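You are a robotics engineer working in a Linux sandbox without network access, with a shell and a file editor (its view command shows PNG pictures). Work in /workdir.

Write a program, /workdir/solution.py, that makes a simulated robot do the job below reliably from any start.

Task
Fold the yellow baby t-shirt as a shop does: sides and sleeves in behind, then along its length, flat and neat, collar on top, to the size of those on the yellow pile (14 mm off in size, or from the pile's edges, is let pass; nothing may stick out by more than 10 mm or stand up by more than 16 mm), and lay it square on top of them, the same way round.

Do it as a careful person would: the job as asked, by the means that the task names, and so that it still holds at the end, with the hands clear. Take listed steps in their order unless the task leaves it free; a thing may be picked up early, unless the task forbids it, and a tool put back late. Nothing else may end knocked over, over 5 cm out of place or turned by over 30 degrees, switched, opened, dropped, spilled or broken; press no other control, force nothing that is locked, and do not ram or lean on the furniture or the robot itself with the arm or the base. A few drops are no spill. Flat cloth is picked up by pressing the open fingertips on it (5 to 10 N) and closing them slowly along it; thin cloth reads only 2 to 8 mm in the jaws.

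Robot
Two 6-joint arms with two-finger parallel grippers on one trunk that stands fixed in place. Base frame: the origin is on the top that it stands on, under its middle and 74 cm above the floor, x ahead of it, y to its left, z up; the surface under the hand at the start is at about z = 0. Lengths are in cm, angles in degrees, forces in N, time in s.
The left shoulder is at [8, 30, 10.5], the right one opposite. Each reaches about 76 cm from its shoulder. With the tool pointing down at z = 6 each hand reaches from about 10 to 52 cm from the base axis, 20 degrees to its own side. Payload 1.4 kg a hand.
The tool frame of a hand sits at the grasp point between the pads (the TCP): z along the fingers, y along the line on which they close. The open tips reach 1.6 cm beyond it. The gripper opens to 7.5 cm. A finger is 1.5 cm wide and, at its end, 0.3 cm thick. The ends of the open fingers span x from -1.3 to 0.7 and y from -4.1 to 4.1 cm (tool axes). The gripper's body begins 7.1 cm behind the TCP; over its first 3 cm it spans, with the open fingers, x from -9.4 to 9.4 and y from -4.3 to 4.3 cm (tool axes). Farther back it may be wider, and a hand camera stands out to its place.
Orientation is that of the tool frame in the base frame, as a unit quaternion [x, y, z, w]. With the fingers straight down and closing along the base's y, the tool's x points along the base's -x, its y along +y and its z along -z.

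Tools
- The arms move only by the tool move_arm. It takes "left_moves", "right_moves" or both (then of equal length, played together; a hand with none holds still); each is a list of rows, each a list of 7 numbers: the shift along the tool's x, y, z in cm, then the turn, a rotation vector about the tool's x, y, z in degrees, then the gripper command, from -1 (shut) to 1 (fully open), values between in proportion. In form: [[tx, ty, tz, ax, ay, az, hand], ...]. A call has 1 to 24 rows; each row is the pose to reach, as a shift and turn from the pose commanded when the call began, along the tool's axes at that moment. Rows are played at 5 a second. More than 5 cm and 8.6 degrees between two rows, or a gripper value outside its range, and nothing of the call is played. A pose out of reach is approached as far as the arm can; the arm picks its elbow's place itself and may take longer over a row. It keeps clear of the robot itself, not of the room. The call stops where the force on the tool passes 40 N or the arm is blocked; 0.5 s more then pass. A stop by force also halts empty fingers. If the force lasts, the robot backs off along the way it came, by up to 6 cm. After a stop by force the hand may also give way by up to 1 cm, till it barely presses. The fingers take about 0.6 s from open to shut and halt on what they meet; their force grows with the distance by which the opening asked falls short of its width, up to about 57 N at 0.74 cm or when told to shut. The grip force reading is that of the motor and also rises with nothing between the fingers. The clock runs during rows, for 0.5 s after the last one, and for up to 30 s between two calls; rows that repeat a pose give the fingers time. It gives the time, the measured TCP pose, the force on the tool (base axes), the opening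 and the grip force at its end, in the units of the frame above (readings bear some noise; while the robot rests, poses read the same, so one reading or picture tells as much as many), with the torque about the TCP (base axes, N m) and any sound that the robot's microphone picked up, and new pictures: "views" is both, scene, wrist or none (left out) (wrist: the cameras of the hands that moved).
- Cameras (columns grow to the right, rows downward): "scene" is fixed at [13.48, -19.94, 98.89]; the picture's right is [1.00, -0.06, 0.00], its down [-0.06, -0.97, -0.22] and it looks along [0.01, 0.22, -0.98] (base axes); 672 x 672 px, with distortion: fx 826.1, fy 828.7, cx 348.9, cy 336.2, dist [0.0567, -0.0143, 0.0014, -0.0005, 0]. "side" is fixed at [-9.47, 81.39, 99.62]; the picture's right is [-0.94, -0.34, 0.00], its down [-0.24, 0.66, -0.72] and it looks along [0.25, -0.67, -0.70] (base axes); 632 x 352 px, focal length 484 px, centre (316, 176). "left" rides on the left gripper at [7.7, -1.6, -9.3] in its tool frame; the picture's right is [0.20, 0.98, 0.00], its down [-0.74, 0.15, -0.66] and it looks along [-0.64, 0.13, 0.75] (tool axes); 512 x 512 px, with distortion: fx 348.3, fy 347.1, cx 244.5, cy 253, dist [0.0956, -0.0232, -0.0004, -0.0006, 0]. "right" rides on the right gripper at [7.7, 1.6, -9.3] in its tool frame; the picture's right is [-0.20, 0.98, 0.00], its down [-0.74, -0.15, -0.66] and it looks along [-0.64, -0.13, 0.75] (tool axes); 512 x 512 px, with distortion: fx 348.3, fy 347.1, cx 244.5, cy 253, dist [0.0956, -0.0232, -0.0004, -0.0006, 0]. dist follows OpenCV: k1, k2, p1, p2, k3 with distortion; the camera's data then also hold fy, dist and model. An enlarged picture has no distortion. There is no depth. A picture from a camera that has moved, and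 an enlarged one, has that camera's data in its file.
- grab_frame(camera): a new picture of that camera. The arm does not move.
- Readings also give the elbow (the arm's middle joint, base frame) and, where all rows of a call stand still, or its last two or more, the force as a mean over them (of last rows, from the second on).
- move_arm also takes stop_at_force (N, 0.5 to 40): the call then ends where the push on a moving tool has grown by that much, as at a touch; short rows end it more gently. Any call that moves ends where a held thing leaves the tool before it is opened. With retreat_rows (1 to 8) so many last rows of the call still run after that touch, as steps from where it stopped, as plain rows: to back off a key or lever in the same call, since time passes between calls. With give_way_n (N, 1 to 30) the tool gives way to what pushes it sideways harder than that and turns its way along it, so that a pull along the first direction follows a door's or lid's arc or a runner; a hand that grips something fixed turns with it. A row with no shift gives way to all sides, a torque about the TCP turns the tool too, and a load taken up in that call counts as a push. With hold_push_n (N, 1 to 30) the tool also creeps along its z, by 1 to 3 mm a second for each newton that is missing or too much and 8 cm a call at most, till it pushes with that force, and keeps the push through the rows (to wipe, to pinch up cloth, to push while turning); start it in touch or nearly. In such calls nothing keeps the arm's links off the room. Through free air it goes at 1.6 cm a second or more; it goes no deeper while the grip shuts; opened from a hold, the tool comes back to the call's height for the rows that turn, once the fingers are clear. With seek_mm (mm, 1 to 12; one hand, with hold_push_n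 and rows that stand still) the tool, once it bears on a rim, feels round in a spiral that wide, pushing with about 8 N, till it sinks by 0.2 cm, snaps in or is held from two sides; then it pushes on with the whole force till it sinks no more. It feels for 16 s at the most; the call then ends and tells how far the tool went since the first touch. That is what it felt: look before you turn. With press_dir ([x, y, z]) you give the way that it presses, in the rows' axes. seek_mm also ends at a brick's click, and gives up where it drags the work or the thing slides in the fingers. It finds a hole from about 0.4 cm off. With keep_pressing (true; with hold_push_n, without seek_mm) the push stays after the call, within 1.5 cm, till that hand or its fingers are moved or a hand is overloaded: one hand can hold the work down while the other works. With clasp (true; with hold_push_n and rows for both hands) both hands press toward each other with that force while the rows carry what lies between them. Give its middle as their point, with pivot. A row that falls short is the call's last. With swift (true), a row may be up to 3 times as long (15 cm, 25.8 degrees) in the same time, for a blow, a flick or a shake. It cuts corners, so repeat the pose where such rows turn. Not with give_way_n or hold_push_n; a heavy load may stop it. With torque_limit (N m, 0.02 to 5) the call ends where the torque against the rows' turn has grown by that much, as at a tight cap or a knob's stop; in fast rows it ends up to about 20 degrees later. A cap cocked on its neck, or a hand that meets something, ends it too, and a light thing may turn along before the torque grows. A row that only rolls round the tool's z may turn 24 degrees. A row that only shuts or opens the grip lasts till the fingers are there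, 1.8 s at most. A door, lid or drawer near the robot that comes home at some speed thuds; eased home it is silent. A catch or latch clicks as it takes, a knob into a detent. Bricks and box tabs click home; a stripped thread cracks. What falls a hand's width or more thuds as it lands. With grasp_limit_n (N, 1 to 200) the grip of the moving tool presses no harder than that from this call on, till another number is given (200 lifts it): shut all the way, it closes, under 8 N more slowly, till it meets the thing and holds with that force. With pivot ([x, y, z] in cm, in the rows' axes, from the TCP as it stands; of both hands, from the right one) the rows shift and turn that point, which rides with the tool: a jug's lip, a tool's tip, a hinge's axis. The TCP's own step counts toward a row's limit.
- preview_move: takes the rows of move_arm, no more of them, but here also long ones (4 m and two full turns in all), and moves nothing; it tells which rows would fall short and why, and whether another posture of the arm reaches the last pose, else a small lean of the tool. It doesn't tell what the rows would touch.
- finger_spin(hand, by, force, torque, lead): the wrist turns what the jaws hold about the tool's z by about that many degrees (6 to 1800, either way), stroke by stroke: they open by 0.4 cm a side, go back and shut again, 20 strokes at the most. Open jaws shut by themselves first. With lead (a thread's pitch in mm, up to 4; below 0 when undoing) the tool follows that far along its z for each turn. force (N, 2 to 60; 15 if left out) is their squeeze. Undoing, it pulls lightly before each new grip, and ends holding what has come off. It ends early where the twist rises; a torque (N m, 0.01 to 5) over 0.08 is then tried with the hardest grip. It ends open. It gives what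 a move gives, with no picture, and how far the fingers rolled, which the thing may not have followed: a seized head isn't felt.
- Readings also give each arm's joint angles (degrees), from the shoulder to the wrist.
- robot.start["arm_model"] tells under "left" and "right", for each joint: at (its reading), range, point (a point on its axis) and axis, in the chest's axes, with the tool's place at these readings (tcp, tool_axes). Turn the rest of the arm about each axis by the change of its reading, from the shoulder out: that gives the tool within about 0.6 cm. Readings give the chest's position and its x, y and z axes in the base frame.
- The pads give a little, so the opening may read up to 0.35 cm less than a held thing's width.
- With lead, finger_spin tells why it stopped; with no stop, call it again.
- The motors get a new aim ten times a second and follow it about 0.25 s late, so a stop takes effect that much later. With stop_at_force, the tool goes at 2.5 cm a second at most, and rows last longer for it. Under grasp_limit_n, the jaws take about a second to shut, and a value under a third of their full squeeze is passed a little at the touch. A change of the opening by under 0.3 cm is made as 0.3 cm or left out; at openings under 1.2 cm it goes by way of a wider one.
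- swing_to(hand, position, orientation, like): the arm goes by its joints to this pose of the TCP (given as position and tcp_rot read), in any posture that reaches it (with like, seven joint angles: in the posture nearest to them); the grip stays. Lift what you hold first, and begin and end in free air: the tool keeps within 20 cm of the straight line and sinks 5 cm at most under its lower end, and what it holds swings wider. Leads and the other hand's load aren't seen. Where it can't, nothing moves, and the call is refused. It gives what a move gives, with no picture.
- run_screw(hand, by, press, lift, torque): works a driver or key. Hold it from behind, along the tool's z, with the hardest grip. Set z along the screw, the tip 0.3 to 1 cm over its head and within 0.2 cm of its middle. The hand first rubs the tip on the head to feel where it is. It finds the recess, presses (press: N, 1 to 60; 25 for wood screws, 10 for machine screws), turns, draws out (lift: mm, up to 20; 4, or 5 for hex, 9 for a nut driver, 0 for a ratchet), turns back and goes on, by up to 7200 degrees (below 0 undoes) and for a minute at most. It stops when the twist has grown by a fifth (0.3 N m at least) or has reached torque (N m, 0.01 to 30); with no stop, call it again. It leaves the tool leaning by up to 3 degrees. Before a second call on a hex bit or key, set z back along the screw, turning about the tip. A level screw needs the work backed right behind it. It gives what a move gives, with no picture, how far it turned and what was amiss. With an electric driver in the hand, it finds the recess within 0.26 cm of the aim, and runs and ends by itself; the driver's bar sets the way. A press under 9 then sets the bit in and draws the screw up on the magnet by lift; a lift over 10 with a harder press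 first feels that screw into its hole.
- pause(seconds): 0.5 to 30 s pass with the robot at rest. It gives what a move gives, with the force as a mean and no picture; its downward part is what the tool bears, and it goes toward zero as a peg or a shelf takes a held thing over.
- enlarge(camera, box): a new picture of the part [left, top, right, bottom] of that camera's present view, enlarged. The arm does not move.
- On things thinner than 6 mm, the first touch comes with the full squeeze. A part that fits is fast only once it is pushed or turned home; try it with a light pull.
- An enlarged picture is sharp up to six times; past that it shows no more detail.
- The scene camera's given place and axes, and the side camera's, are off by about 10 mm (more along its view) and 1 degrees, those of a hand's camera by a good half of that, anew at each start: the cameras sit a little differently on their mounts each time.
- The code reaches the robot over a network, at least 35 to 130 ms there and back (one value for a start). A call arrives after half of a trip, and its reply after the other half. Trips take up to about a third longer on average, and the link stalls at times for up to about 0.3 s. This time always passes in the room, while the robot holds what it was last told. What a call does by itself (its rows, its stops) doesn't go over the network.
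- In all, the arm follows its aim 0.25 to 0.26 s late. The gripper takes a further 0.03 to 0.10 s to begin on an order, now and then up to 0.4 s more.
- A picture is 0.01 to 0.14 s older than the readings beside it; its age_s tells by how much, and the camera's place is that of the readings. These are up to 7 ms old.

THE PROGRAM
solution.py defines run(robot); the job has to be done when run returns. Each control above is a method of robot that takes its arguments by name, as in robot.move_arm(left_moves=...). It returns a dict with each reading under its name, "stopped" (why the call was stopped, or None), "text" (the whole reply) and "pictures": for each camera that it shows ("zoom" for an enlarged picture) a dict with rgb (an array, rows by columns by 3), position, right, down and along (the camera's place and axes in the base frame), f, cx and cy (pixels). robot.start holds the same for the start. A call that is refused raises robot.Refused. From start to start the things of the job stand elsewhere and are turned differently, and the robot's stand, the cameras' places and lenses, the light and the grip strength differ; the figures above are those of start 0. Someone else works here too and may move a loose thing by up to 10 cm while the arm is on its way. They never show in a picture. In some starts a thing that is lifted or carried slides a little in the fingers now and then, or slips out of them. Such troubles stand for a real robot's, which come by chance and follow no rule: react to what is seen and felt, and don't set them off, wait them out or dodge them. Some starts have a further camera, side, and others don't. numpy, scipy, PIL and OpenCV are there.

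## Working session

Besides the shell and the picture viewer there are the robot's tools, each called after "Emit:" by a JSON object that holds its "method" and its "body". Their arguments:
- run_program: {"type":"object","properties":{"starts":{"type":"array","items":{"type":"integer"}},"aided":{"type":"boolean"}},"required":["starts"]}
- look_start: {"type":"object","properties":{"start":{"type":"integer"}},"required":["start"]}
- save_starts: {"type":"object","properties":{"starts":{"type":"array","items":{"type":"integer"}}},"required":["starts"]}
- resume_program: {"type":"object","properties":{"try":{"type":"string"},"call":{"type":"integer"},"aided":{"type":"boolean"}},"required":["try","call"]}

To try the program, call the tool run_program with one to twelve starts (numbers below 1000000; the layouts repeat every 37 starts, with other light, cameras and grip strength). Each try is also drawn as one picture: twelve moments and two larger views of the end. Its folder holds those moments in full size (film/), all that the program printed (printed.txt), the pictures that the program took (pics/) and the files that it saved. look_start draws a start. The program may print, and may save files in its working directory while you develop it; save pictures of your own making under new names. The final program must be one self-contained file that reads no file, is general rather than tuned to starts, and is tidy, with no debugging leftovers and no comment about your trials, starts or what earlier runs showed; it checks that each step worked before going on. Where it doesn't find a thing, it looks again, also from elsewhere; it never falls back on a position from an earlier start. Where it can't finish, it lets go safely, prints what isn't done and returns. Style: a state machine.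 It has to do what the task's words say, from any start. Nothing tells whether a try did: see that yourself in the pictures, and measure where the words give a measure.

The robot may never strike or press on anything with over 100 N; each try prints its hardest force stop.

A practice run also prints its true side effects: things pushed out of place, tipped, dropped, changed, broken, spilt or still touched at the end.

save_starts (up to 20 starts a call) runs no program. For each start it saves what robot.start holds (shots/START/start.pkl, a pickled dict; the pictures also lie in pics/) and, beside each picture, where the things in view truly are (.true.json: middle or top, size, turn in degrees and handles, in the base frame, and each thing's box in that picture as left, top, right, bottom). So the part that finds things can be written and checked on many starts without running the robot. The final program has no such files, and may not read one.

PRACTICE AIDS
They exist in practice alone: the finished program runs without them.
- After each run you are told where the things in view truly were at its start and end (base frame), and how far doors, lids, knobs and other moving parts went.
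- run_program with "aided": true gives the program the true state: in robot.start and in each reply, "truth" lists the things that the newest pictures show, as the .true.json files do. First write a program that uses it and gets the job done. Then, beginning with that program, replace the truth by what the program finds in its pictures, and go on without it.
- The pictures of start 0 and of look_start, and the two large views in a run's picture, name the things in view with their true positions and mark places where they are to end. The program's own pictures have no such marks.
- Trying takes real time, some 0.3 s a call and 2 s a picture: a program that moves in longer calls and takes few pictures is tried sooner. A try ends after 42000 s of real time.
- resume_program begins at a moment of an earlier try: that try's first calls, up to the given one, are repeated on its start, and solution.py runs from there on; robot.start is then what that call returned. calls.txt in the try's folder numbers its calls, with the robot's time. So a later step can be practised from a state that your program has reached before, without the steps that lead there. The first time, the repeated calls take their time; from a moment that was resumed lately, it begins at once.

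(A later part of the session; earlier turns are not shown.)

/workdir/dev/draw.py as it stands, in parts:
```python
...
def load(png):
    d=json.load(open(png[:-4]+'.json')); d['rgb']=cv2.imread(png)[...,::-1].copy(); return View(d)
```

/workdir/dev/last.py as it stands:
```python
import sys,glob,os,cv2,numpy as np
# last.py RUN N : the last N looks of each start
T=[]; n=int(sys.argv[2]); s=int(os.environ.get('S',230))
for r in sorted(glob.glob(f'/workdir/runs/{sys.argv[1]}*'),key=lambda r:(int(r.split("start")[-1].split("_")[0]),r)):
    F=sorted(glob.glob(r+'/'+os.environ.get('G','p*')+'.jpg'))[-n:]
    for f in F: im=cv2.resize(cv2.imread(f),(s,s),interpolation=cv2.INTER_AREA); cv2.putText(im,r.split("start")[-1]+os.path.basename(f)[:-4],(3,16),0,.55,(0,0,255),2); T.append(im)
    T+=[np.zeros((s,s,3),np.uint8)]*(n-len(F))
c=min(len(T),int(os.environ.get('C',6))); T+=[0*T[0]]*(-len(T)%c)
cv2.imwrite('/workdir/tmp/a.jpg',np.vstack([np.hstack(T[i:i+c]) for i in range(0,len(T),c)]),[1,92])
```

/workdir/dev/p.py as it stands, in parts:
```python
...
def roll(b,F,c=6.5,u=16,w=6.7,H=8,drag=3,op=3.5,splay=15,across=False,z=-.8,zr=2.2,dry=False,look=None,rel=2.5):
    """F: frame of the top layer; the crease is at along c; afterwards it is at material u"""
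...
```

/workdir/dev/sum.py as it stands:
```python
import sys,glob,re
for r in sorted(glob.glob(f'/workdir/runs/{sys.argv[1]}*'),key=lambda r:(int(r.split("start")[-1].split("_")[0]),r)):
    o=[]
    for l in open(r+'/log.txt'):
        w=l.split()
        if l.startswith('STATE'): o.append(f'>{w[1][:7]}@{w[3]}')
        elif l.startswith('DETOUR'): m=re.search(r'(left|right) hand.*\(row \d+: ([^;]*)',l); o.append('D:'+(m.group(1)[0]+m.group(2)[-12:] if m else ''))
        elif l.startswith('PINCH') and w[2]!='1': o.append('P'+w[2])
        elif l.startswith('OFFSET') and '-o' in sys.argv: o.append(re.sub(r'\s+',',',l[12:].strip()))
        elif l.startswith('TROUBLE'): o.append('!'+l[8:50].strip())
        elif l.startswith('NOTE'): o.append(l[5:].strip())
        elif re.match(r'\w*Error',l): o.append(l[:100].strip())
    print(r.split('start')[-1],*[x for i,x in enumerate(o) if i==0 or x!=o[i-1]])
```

Emit:
{"method": "run_program", "body": {"starts": [0,26,33,28,31,36,20,27,17,23,7,3]}}

```text
start 0: the program ran to its end; ended at 98 s after 38 calls; force stops 0; side effects: none; picture: runs/079_start0/film.png
truly, at the start (base frame, cm): yellow baby t-shirt middle [20.5, 1.5, 1.7], its own corners (two of the hem, then the upper outer ends) [[21.0, 5.8, 0.2], [18.4, 2.6, 0.2], [28.9, -4.2, 0.2], [13.4, -1.0, 1.2]], the middle of its top edge [16.7, 9.4, 0.3], 35% lying open; folded baby t-shirt middle [22.5, -26.2, 5.0], turned -89.0 degrees; folded baby t-shirt middle [22.9, -26.9, 3.0], turned -88.0 degrees; folded baby t-shirt middle [23.2, -26.4, 1.0], turned -91.0 degrees; aloe sample pack middle [5.5, 54.5, 1.2], turned -86.0 degrees
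truly, at the end (base frame, cm): yellow baby t-shirt middle [26.1, 1.8, 0.5], its own corners (two of the hem, then the upper outer ends) [[7.6, -8.3, 1.9], [10.2, 15.1, 1.7], [38.6, 17.0, 1.5], [31.5, -17.9, 0.3]], the middle of its top edge [41.8, -0.3, 0.4], 94% lying open; folded baby t-shirt middle [21.9, -30.2, 5.0], turned -84.0 degrees; folded baby t-shirt middle [22.4, -30.4, 3.0], turned -83.0 degrees; folded baby t-shirt middle [22.9, -29.8, 1.0], turned -86.0 degrees
truly, parts that move: teal sample box inner wall turns from 90 (shut) to 0 (open) degrees: -0 at the start, -0 to -0 on the way, -0 at the end; teal sample box wall top turns from 90 (shut) to 0 (open) degrees: -0 at the start, -0 to -0 on the way, -0 at the end; teal sample box front wall turns from 90 (shut) to 0 (open) degrees: -0 at the start, -0 to -0 on the way, -0 at the end

start 26: the program ran to its end; ended at 114 s after 49 calls; force stops 0; side effects: none; picture: runs/079_start26/film.png
truly, at the start (base frame, cm): yellow baby t-shirt middle [17.4, -3.2, 1.7], its own corners (two of the hem, then the upper outer ends) [[19.2, 0.7, 0.2], [15.7, -1.6, 0.2], [23.7, -11.2, 0.2], [9.8, -3.4, 1.2]], the middle of its top edge [16.2, 5.4, 0.3], 34% lying open; folded baby t-shirt middle [27.4, -26.9, 5.0], turned -111.0 degrees; folded baby t-shirt middle [27.3, -28.5, 3.0], turned -110.0 degrees; folded baby t-shirt middle [28.0, -28.0, 1.0], turned -112.0 degrees
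truly, at the end (base frame, cm): yellow baby t-shirt middle [25.4, 3.2, 0.7], its own corners (two of the hem, then the upper outer ends) [[11.2, -7.3, 3.2], [10.1, 14.7, 2.2], [32.0, 19.7, 0.1], [34.4, -11.4, 0.6]], the middle of its top edge [41.6, 1.6, 0.7], 82% lying open; folded baby t-shirt middle [27.4, -31.5, 5.0], turned -111.0 degrees; folded baby t-shirt middle [27.2, -33.1, 3.0], turned -109.0 degrees; folded baby t-shirt middle [27.9, -32.5, 1.0], turned -112.0 degrees
truly, parts that move: teal sample box inner wall turns from 90 (shut) to 0 (open) degrees: -0 at the start, -0 to -0 on the way, -0 at the end; teal sample box front wall turns from 90 (shut) to 0 (open) degrees: -0 at the start, -0 to -0 on the way, -0 at the end; teal sample box left side turns from 90 (shut) to 0 (open) degrees: 0 at the start, 0 to 0 on the way, 0 at the end
TROUBLE turn_over a pose is out of reach

start 33: the program ran to its end; ended at 90 s after 34 calls; force stops 0; side effects: none; picture: runs/079_start33/film.png
truly, at the start (base frame, cm): yellow baby t-shirt middle [19.8, -1.3, 1.7], its own corners (two of the hem, then the upper outer ends) [[22.7, 1.9, 0.2], [18.7, 0.8, 0.2], [23.5, -10.8, 0.2], [12.5, 0.7, 1.2]], the middle of its top edge [21.2, 7.3, 0.3], 34% lying open; folded baby t-shirt middle [30.9, -31.1, 5.0], turned -118.0 degrees; folded baby t-shirt middle [30.6, -32.2, 3.0], turned -117.0 degrees; folded baby t-shirt middle [31.4, -31.8, 1.0], turned -120.0 degrees
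truly, at the end (base frame, cm): yellow baby t-shirt middle [27.6, 5.0, 0.6], its own corners (two of the hem, then the upper outer ends) [[11.8, -7.3, 1.8], [11.0, 16.5, 1.8], [38.2, 20.9, 0.3], [35.5, -12.6, 0.1]], the middle of its top edge [43.3, 5.3, 0.2], 89% lying open; folded baby t-shirt middle [30.8, -32.1, 5.0], turned -118.0 degrees; folded baby t-shirt middle [30.5, -33.3, 3.0], turned -117.0 degrees; folded baby t-shirt middle [31.2, -32.8, 1.0], turned -119.0 degrees
truly, parts that move: teal sample box front wall turns from 90 (shut) to 0 (open) degrees: -0 at the start, -0 to -0 on the way, -0 at the end; teal sample box left side turns from 90 (shut) to 0 (open) degrees: 0 at the start, 0 to 0 on the way, 0 at the end

start 28: the program ran to its end; ended at 86 s after 32 calls; force stops 0; side effects: none; picture: runs/079_start28/film.png
truly, at the start (base frame, cm): yellow baby t-shirt middle [16.7, 2.3, 1.7], its own corners (two of the hem, then the upper outer ends) [[14.9, -1.6, 0.2], [18.4, 0.6, 0.2], [10.6, 10.4, 0.2], [24.3, 2.4, 1.2]], the middle of its top edge [17.8, -6.4, 0.3], 34% lying open; folded baby t-shirt middle [25.1, 26.4, 5.0], turned 75.0 degrees; folded baby t-shirt middle [25.2, 28.0, 3.0], turned 76.0 degrees; folded baby t-shirt middle [24.5, 27.5, 1.0], turned 74.0 degrees
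truly, at the end (base frame, cm): yellow baby t-shirt middle [27.4, -3.6, 0.5], its own corners (two of the hem, then the upper outer ends) [[10.4, -14.5, 1.1], [10.1, 9.4, 0.7], [37.4, 14.6, 0.7], [35.9, -21.3, 1.0]], the middle of its top edge [43.2, -4.2, 0.2], 92% lying open; folded baby t-shirt middle [25.2, 30.3, 5.0], turned 78.0 degrees; folded baby t-shirt middle [25.3, 31.8, 3.0], turned 79.0 degrees; folded baby t-shirt middle [24.6, 31.3, 1.0], turned 77.0 degrees

start 31: the program ran to its end; ended at 99 s after 39 calls; force stops 0; side effects: none; picture: runs/079_start31/film.png
truly, at the start (base frame, cm): yellow baby t-shirt middle [21.0, 4.8, 1.7], its own corners (two of the hem, then the upper outer ends) [[22.4, 8.9, 0.2], [19.2, 6.3, 0.2], [27.9, -2.6, 0.2], [13.5, 4.0, 1.2]], the middle of its top edge [19.0, 13.4, 0.3], 35% lying open; folded baby t-shirt middle [30.5, -24.1, 5.0], turned -99.0 degrees; folded baby t-shirt middle [30.5, -25.4, 3.0], turned -98.0 degrees; folded baby t-shirt middle [31.1, -25.1, 1.0], turned -101.0 degrees; camomile sample pack middle [24.5, 54.5, 1.2], turned -88.0 degrees; rose sample pack middle [15.0, 54.5, 1.2], turned -95.0 degrees
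truly, at the end (base frame, cm): yellow baby t-shirt middle [28.2, 2.7, 0.4], its own corners (two of the hem, then the upper outer ends) [[11.6, -11.3, 1.0], [9.8, 14.2, 0.9], [38.0, 17.8, 1.9], [37.2, -16.1, 0.4]], the middle of its top edge [44.2, 3.8, 0.2], 95% lying open; folded baby t-shirt middle [30.9, -29.9, 5.0], turned -105.0 degrees; folded baby t-shirt middle [30.7, -30.3, 3.0], turned -103.0 degrees; folded baby t-shirt middle [31.4, -29.7, 1.0], turned -105.0 degrees; camomile sample pack middle [24.5, 54.5, 1.2], turned -88.0 degrees; rose sample pack middle [15.0, 54.5, 1.2], turned -95.0 degrees
truly, parts that move: teal sample box inner wall turns from 90 (shut) to 0 (open) degrees: -0 at the start, -0 to -0 on the way, -0 at the end; teal sample box wall top turns from 90 (shut) to 0 (open) degrees: -0 at the start, -0 to -0 on the way, -0 at the end; teal sample box front wall turns from 90 (shut) to 0 (open) degrees: -0 at the start, -0 to -0 on the way, -0 at the end; teal sample box left front ear turns from 90 (shut) to 0 (open) degrees: -0 at the start, -0 to -0 on the way, -0 at the end; teal sample box left side turns from 90 (shut) to 0 (open) degrees: 0 at the start, 0 to 0 on the way, 0 at the end

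start 36: the program ran to its end; ended at 63 s after 28 calls; force stops 0; side effects: none; picture: runs/079_start36/film.png
truly, at the start (base frame, cm): yellow baby t-shirt middle [17.8, -1.2, 1.7], its own corners (two of the hem, then the upper outer ends) [[14.4, -3.8, 0.2], [18.5, -3.5, 0.2], [16.1, 8.8, 0.2], [24.6, -4.6, 1.2]], the middle of its top edge [14.7, -9.4, 0.3], 35% lying open; folded baby t-shirt middle [25.9, 29.5, 5.0], turned 98.0 degrees; folded baby t-shirt middle [25.5, 29.7, 3.0], turned 100.0 degrees; folded baby t-shirt middle [25.0, 29.0, 1.0], turned 97.0 degrees; aloe sample pack middle [29.5, -49.5, 1.2], turned 94.0 degrees; rose sample pack middle [20.0, -49.5, 1.2], turned 85.0 degrees; camomile sample pack middle [10.5, -49.5, 1.2], turned 92.0 degrees; teal sample box inner wall middle [20.0, -63.2, 0.2], turned to -0.0 degrees (shut 90.0, open 0.0); teal sample box left front ear middle [32.6, -68.6, 0.2], turned to -0.0 degrees (shut 90.0, open 0.0); teal sample box wall top middle [20.0, -65.9, 0.2], turned to -0.0 degrees (shut 90.0, open 0.0)
truly, at the end (base frame, cm): yellow baby t-shirt middle [26.4, -4.1, 0.3], its own corners (two of the hem, then the upper outer ends) [[8.3, -15.8, 1.6], [9.3, 9.4, 1.0], [36.6, 15.1, 0.6], [35.8, -18.4, 1.7]], the middle of its top edge [41.8, -5.5, -0.3], 97% lying open; folded baby t-shirt middle [25.8, 30.3, 5.0], turned 98.0 degrees; folded baby t-shirt middle [25.4, 30.5, 3.0], turned 99.0 degrees; folded baby t-shirt middle [24.9, 29.9, 1.0], turned 97.0 degrees; aloe sample pack middle [29.5, -49.5, 1.2], turned 94.0 degrees; rose sample pack middle [20.0, -49.5, 1.2], turned 85.0 degrees; camomile sample pack middle [10.5, -49.5, 1.2], turned 92.0 degrees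; teal sample box left front ear middle [32.6, -68.6, 0.2], turned to -0.0 degrees (shut 90.0, open 0.0)
truly, parts that move: teal sample box inner wall turns from 90 (shut) to 0 (open) degrees: -0 at the start, -0 to -0 on the way, -0 at the end; teal sample box left front ear turns from 90 (shut) to 0 (open) degrees: -0 at the start, -0 to -0 on the way, -0 at the end; teal sample box wall top turns from 90 (shut) to 0 (open) degrees: -0 at the start, -0 to -0 on the way, -0 at the end; teal sample box front wall turns from 90 (shut) to 0 (open) degrees: -0 at the start, -0 to -0 on the way, -0 at the end; teal sample box right front ear turns from 90 (shut) to 0 (open) degrees: -0 at the start, -0 to -0 on the way, -0 at the end; teal sample box right side turns from 90 (shut) to 0 (open) degrees: 0 at the start, 0 to 0 on the way, 0 at the end; teal sample box left side turns from 90 (shut) to 0 (open) degrees: 0 at the start, 0 to 0 on the way, 0 at the end

start 20: the program ran to its end; ended at 108 s after 39 calls; force stops 0; side effects: tee pile was pushed out of place; picture: runs/079_start20/film.png
truly, at the start (base frame, cm): yellow baby t-shirt middle [20.2, 13.7, 1.7], its own corners (two of the hem, then the upper outer ends) [[20.9, 18.0, 0.2], [18.2, 14.9, 0.2], [28.3, 7.6, 0.2], [13.0, 11.5, 1.2]], the middle of its top edge [16.8, 21.8, 0.3], 35% lying open; folded baby t-shirt middle [23.5, -17.6, 5.0], turned -109.0 degrees; folded baby t-shirt middle [23.4, -19.2, 3.0], turned -108.0 degrees; folded baby t-shirt middle [24.1, -18.7, 1.0], turned -111.0 degrees
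truly, at the end (base frame, cm): yellow baby t-shirt middle [29.4, 3.0, 0.7], its own corners (two of the hem, then the upper outer ends) [[18.5, -10.5, 2.4], [18.5, 12.0, 2.6], [34.2, 21.4, 0.1], [36.7, -15.2, 0.1]], the middle of its top edge [44.3, 3.5, 0.2], 79% lying open; folded baby t-shirt middle [23.1, -31.0, 5.0], turned -108.0 degrees; folded baby t-shirt middle [22.9, -32.5, 3.0], turned -107.0 degrees; folded baby t-shirt middle [23.6, -32.0, 1.0], turned -109.0 degrees
truly, parts that move: teal sample box inner wall turns from 90 (shut) to 0 (open) degrees: -0 at the start, -0 to -0 on the way, -0 at the end; teal sample box front wall turns from 90 (shut) to 0 (open) degrees: -0 at the start, -0 to -0 on the way, -0 at the end

start 27: the program ran to its end; ended at 98 s after 35 calls; force stops 0; side effects: tee pile was pushed out of place; picture: runs/079_start27/film.png
truly, at the start (base frame, cm): yellow baby t-shirt middle [17.8, 2.9, 1.7], its own corners (two of the hem, then the upper outer ends) [[21.2, 5.6, 0.2], [17.1, 5.1, 0.2], [19.8, -7.1, 0.2], [11.0, 6.1, 1.2]], the middle of its top edge [20.7, 11.2, 0.3], 35% lying open; folded baby t-shirt middle [31.0, -23.9, 5.0], turned -124.0 degrees; folded baby t-shirt middle [30.6, -24.7, 3.0], turned -123.0 degrees; folded baby t-shirt middle [31.4, -24.3, 1.0], turned -125.0 degrees
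truly, at the end (base frame, cm): yellow baby t-shirt middle [29.5, 3.0, 0.7], its own corners (two of the hem, then the upper outer ends) [[15.6, -9.3, 1.8], [19.2, 11.0, 3.0], [35.6, 22.1, 0.3], [39.0, -10.8, 0.1]], the middle of its top edge [43.0, 2.6, 0.2], 77% lying open; folded baby t-shirt middle [30.8, -32.2, 5.0], turned -122.0 degrees; folded baby t-shirt middle [30.4, -33.1, 3.0], turned -121.0 degrees; folded baby t-shirt middle [31.2, -32.6, 1.0], turned -124.0 degrees; camomile sample pack middle [24.5, 54.5, 1.2], turned -88.0 degrees
truly, parts that move: teal sample box inner wall turns from 90 (shut) to 0 (open) degrees: -0 at the start, -0 to -0 on the way, -0 at the end; teal sample box front wall turns from 90 (shut) to 0 (open) degrees: -0 at the start, -0 to -0 on the way, -0 at the end; teal sample box left front ear turns from 90 (shut) to 0 (open) degrees: -0 at the start, -0 to -0 on the way, -0 at the end; teal sample box left side turns from 90 (shut) to 0 (open) degrees: 0 at the start, 0 to 0 on the way, 0 at the end

start 17: the program ran to its end; ended at 111 s after 40 calls; force stops 0; side effects: tee pile was pushed out of place; picture: runs/079_start17/film.png
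truly, at the start (base frame, cm): yellow baby t-shirt middle [17.0, -0.8, 1.7], its own corners (two of the hem, then the upper outer ends) [[19.2, 3.0, 0.2], [15.5, 1.0, 0.2], [22.5, -9.3, 0.2], [9.5, -0.3, 1.2]], the middle of its top edge [16.7, 8.0, 0.3], 35% lying open; folded baby t-shirt middle [31.4, -22.9, 5.0], turned -54.0 degrees; folded baby t-shirt middle [31.8, -23.6, 3.0], turned -53.0 degrees; folded baby t-shirt middle [31.9, -22.8, 1.0], turned -56.0 degrees; camomile sample pack middle [24.5, 54.5, 1.2], turned -88.0 degrees
truly, at the end (base frame, cm): yellow baby t-shirt middle [29.0, 3.6, 0.5], its own corners (two of the hem, then the upper outer ends) [[19.5, -9.5, 3.3], [17.2, 12.7, 2.0], [36.7, 22.8, 0.8], [35.9, -14.6, 0.5]], the middle of its top edge [44.1, 3.3, 0.2], 80% lying open; folded baby t-shirt middle [31.8, -32.4, 5.0], turned -63.0 degrees; folded baby t-shirt middle [32.3, -32.8, 3.0], turned -62.0 degrees; folded baby t-shirt middle [32.5, -31.7, 1.0], turned -65.0 degrees; camomile sample pack middle [24.5, 54.5, 1.2], turned -88.0 degrees
truly, parts that move: teal sample box inner wall turns from 90 (shut) to 0 (open) degrees: -0 at the start, -0 to -0 on the way, -0 at the end; teal sample box wall top turns from 90 (shut) to 0 (open) degrees: -0 at the start, -0 to -0 on the way, -0 at the end; teal sample box front wall turns from 90 (shut) to 0 (open) degrees: -0 at the start, -0 to -0 on the way, -0 at the end; teal sample box right front ear turns from 90 (shut) to 0 (open) degrees: -0 at the start, -0 to -0 on the way, -0 at the end; teal sample box right side turns from 90 (shut) to 0 (open) degrees: 0 at the start, 0 to 0 on the way, 0 at the end

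start 23: the program ran to its end; ended at 86 s after 34 calls; force stops 0; side effects: none; picture: runs/079_start23/film.png
truly, at the start (base frame, cm): yellow baby t-shirt middle [20.3, 1.3, 1.7], its own corners (two of the hem, then the upper outer ends) [[18.5, -2.6, 0.2], [22.0, -0.4, 0.2], [14.2, 9.4, 0.2], [27.9, 1.4, 1.2]], the middle of its top edge [21.4, -7.4, 0.3], 34% lying open; folded baby t-shirt middle [24.9, 32.3, 5.0], turned 100.0 degrees; folded baby t-shirt middle [24.5, 32.4, 3.0], turned 101.0 degrees; folded baby t-shirt middle [24.1, 31.7, 1.0], turned 99.0 degrees
truly, at the end (base frame, cm): yellow baby t-shirt middle [35.9, -6.1, 1.4], its own corners (two of the hem, then the upper outer ends) [[36.0, -12.5, 3.6], [32.1, -9.7, 3.4], [37.3, 11.8, 1.1], [31.8, -17.4, 0.8]], the middle of its top edge [30.9, -7.0, 3.0], 32% lying open; folded baby t-shirt middle [24.9, 32.3, 5.0], turned 100.0 degrees; folded baby t-shirt middle [24.5, 32.4, 3.0], turned 101.0 degrees; folded baby t-shirt middle [24.1, 31.7, 1.0], turned 99.0 degrees

start 7: the program ran to its end; ended at 95 s after 35 calls; force stops 0; side effects: none; picture: runs/079_start7/film.png
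truly, at the start (base frame, cm): yellow baby t-shirt middle [26.4, 19.8, 1.7], its own corners (two of the hem, then the upper outer ends) [[25.0, 15.7, 0.2], [28.2, 18.3, 0.2], [19.3, 27.1, 0.2], [33.9, 20.8, 1.2]], the middle of its top edge [28.5, 11.3, 0.3], 35% lying open; aloe sample pack middle [34.5, -34.5, 1.2], turned 94.0 degrees; rose sample pack middle [25.0, -34.5, 1.2], turned 85.0 degrees; camomile sample pack middle [15.5, -34.5, 1.2], turned 92.0 degrees; folded baby t-shirt middle [19.2, 50.3, 5.0], turned 103.0 degrees; folded baby t-shirt middle [18.8, 50.5, 3.0], turned 105.0 degrees; folded baby t-shirt middle [18.4, 49.7, 1.0], turned 102.0 degrees
truly, at the end (base frame, cm): yellow baby t-shirt middle [28.8, 0.4, 0.5], its own corners (two of the hem, then the upper outer ends) [[12.4, -7.5, 2.2], [22.8, 11.9, 3.0], [36.2, 19.6, 0.4], [35.3, -18.7, 0.8]], the middle of its top edge [43.4, 0.1, 0.2], 80% lying open; aloe sample pack middle [34.5, -34.5, 1.2], turned 94.0 degrees; rose sample pack middle [25.0, -34.5, 1.2], turned 85.0 degrees; camomile sample pack middle [15.5, -34.5, 1.2], turned 92.0 degrees; folded baby t-shirt middle [19.2, 50.3, 5.0], turned 103.0 degrees; folded baby t-shirt middle [18.8, 50.5, 3.0], turned 105.0 degrees; folded baby t-shirt middle [18.4, 49.7, 1.0], turned 102.0 degrees

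start 3: the program ran to its end; ended at 88 s after 36 calls; force stops 0; side effects: none; picture: runs/079_start3/film.png
truly, at the start (base frame, cm): yellow baby t-shirt middle [23.9, 11.0, 1.7], its own corners (two of the hem, then the upper outer ends) [[22.2, 7.0, 0.2], [25.6, 9.3, 0.2], [17.5, 18.8, 0.2], [31.5, 11.3, 1.2]], the middle of its top edge [25.3, 2.3, 0.3], 35% lying open; folded baby t-shirt middle [33.9, 40.0, 5.0], turned 125.0 degrees; aloe sample pack middle [39.5, -39.5, 1.2], turned 94.0 degrees; folded baby t-shirt middle [33.5, 40.7, 3.0], turned 126.0 degrees; folded baby t-shirt middle [33.3, 39.9, 1.0], turned 123.0 degrees; rose sample pack middle [30.0, -39.5, 1.2], turned 85.0 degrees
truly, at the end (base frame, cm): yellow baby t-shirt middle [28.2, 0.4, 0.5], its own corners (two of the hem, then the upper outer ends) [[16.0, -13.0, 1.9], [21.3, 11.1, 3.1], [34.4, 16.3, 2.4], [36.5, -18.6, 0.7]], the middle of its top edge [43.4, 1.2, 0.3], 81% lying open; folded baby t-shirt middle [33.9, 40.0, 5.0], turned 125.0 degrees; folded baby t-shirt middle [33.5, 40.7, 3.0], turned 126.0 degrees; folded baby t-shirt middle [33.3, 39.9, 1.0], turned 123.0 degrees; aloe sample pack middle [39.5, -39.5, 1.2], turned 94.0 degrees; rose sample pack middle [30.0, -39.5, 1.2], turned 85.0 degrees; camomile sample pack middle [20.5, -39.5, 1.2], turned 92.0 degrees
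```

```bash
cd /workdir; python3 dev/sum.py 079 -o; S=250 python3 dev/last.py 079 3
```

```text
0 >survey@0 >survey@3 >survey@6 >survey@9 >spread@12 >spread@15 [,0.02,-0.13] [0.,0.] >turn_ov@25 [,0.38,-0.48] [0.,0.] >straigh@35
3 >survey@0 >spread@6 >spread@9 [0.,0.] D:lthis posture >turn_ov@20 [0.,0.] [,0.12,-0.3,] >straigh@29
7 >survey@0 >spread@5 >spread@8 [0.,0.] [,0.87,-0.33] >turn_ov@18 [,0.25,-0.88] [0.,0.] >straigh@28
17 >survey@0 >survey@4 >spread@7 >spread@10 [0.23,0.23] [,0.63,-0.32] >turn_ov@20 [-0.02,0.3,] [0.,0.] >straigh@31
20 >survey@0 >survey@4 >survey@7 >spread@10 >spread@13 [,0.17,-0.65] [0.,0.] >turn_ov@23 [-0.24,-0.28] [-0.16,0.53] >straigh@32
23 >survey@0 >spread@3 >spread@6 [0.,0.] >turn_ov@16 [-0.31,-0.81] [0.,0.] D:lhe other arm >straigh@27
26 >survey@0 >survey@3 >spread@6 >spread@9 [0.,0.] >turn_ov@19 [,0.45,-1.93] [0.,0.] D:lhe other arm !a pose is out of reach >turn_ov@29 [-0.42,-1.65] [0.,0.] P5 D:rhe other arm >straigh@46
27 >survey@0 >survey@3 >spread@6 >spread@9 [0.,0.] [-0.26,0.91] >turn_ov@19 [-0.29,0.76] [0.,0.] >straigh@28
28 >survey@0 >survey@3 >spread@6 >spread@9 [0.,0.] >turn_ov@19 [0.,0.] [0.26,0.28] >straigh@29
31 >survey@0 >survey@4 >survey@8 >spread@13 >spread@16 [,0.03,-0.42] [0.,0.] >turn_ov@26 [0.,0.] >straigh@36
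33 >survey@0 >survey@3 >spread@6 >spread@9 [0.,0.] >turn_ov@19 [-0.98,-0.05] [0.,0.] >straigh@30
36 >survey@0 >survey@3 >spread@6 [0.,0.] >turn_ov@15 [0.,0.] [0.62,0.16] >straigh@25
```

View /workdir/tmp/a.jpg

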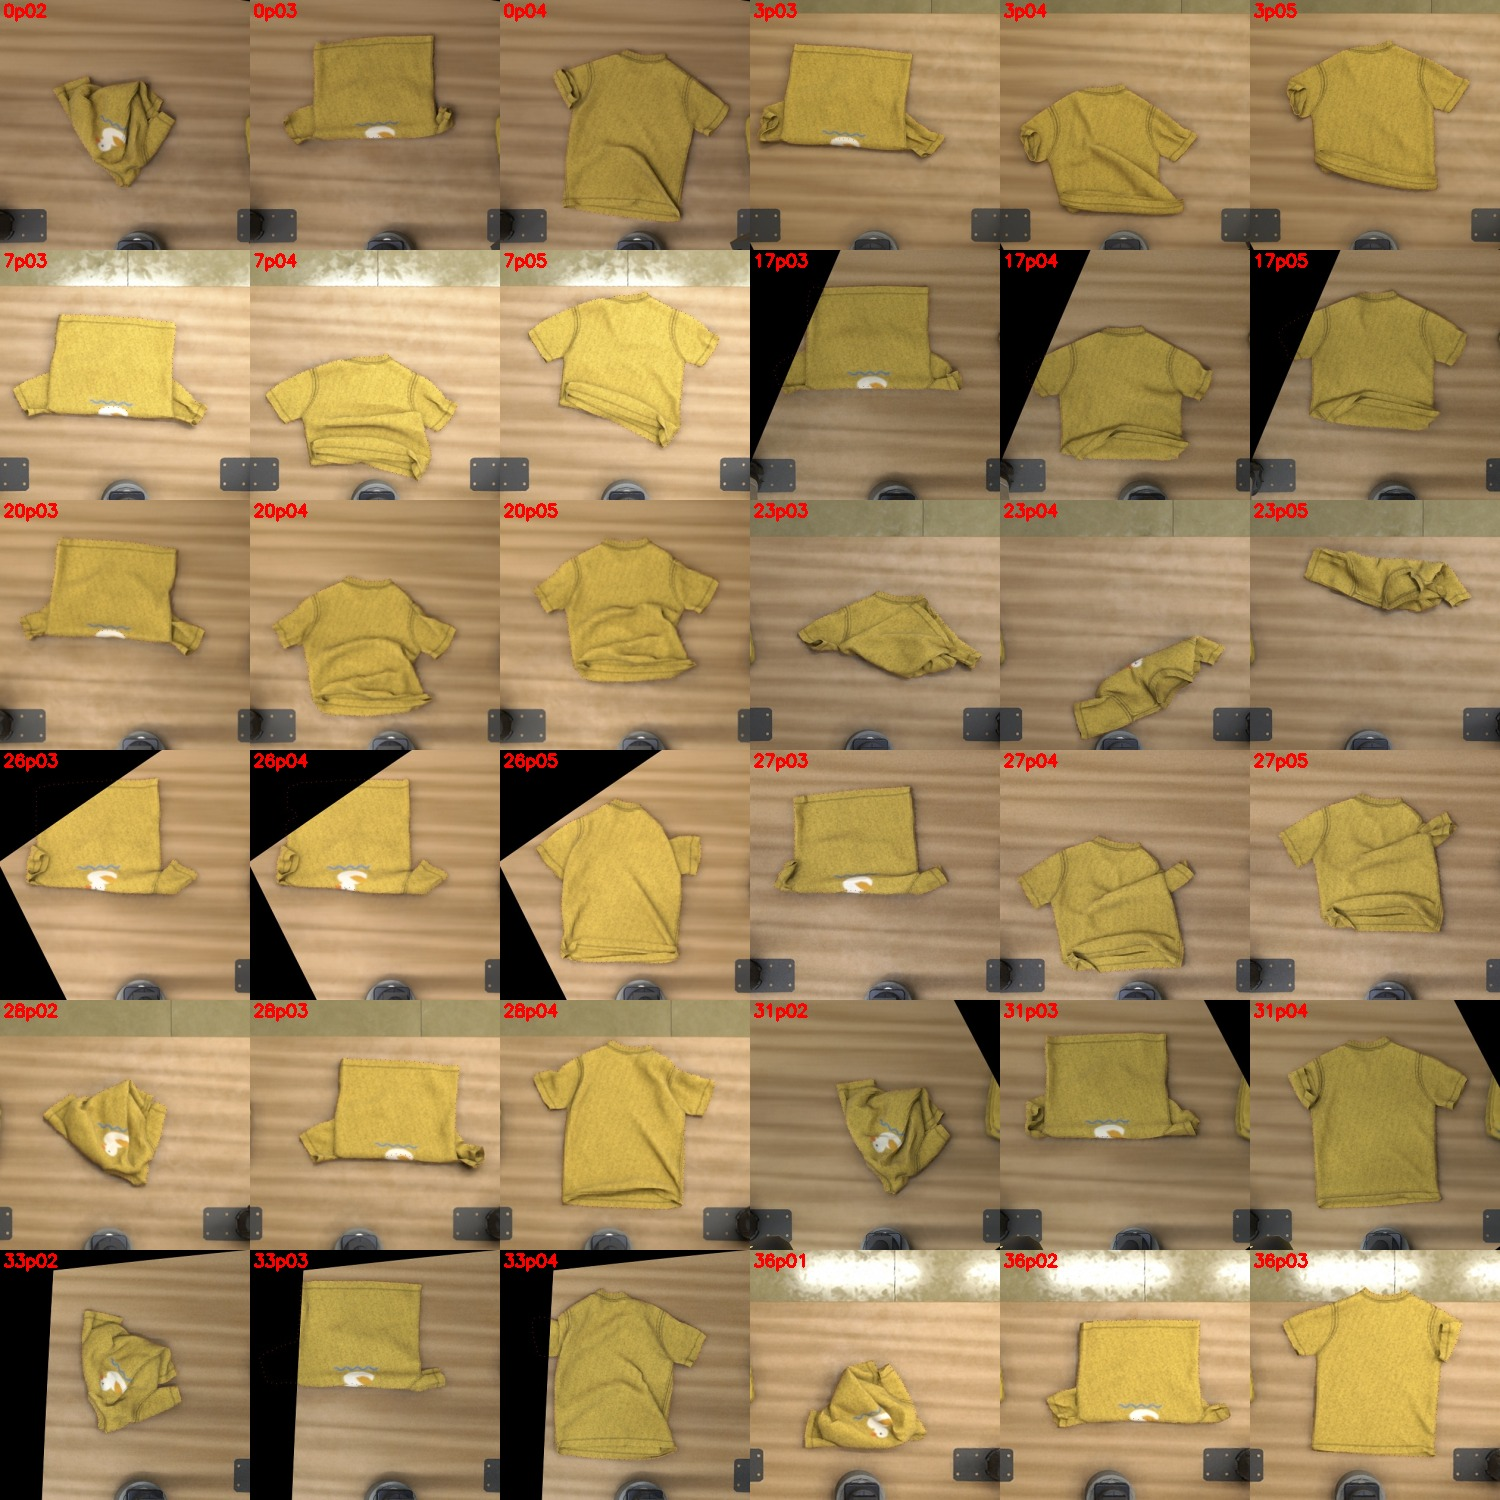

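```bash
cd /workdir
python3 - <<'E'
import sys,json,glob; sys.path[:0]=['/workdir/src']
from job import *
T=[]
for r,h in (('079_start23','right'),('079_start28','right'),('079_start31','right'),('079_start26','left')):
    F=[f for f in sorted(glob.glob(f'runs/{r}/pics/*_{h}.png'))[1:] if json.load(open(f[:-3]+'json'))['position'][2]<17]; T.append(cv2.resize(cv2.imread(F[0])[60:400,80:420],(360,360)))
cv2.imwrite('tmp/a.jpg',np.hstack(T))
E
for k in 0 28 31 33 36; do grep -B4 "STATE straighten" runs/079_start$k/log.txt | head -3 | tail -1 | cut -c18-; done; grep -A7 "SHIRT 2" runs/079_start23/log.txt | cut -c1-150
```

```text
|l [11.6 14.6  1.2] d=[ 0.1  0.1 -0. ] [-90.  -6.   8.] o=2.0 |r [11.  -7.8  1.3] d=[-0.   0.2  0.1] [60. 18. 16.] o=1.98
|l [10.8  7.8  1.3] d=[ 0.1 -0.   0.1] [-75.   2.   0.] o=1.98 |r [ 11.  -14.3   1.1] d=[ 0.1  0.1 -0.1] [ 75. -22.   0.] o=1.98
|l [11.  14.   1.2] d=[-0.2 -0.3 -0. ] [-90.   2.   8.] o=1.95 |r [10.9 -8.9  1.6] d=[-0.2  0.1  0.4] [105.  -6.  24.] o=1.98
|l [10.1 14.5  1.3] d=[-0.1 -0.1  0.1] [-90.   2.   8.] o=1.96 |r [11.  -8.3  1.3] d=[0.  0.2 0.1] [ 90. -14.  24.] o=2.04
|l [9.3 7.8 1.3] d=[ 0.3 -0.1  0.1] [-90.  -6.  -8.] o=1.96 |r [  9.8 -14.2   1.2] d=[ 0.1  0.1 -0. ] [ 90. -30.   0.] o=2.0
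SHIRT 2 328
  plan cost=8 clash=-1.7
  #9 t=24 w=78 |l [28.  12.5  2.1] d=[-0.   0.  -0.1] [-132.    0.    0.] o=3.99 |r [29.4 -8.1  2.4] d=[-0.   0.1  0.2] [-18.   0.   0.] o=3.99
OFFSET left [0. 0.]
OFFSET right [0. 0.]
  #11 t=26 w=93 |l [28.4 12.4  0.3] d=[ 0.4 -0.1  1.1] [-132.    0.    0.] o=3.99 |r [29.5 -8.1  0.4] d=[0.  0.1 1.2] [-18.   0.   0.] o=3.99
  #12 t=32 w=215 |l [28.9 12.   0.3] d=[ 0.9 -0.4  1.1] [-132.    0.    0.] o=0.36 |r [29.6 -7.6  0.4] d=[0.2 0.6 1.2] [-18.   0.   0.] o=0.53
PINCH calls 1 ('l', 0.36) ('r', 0.53)
```

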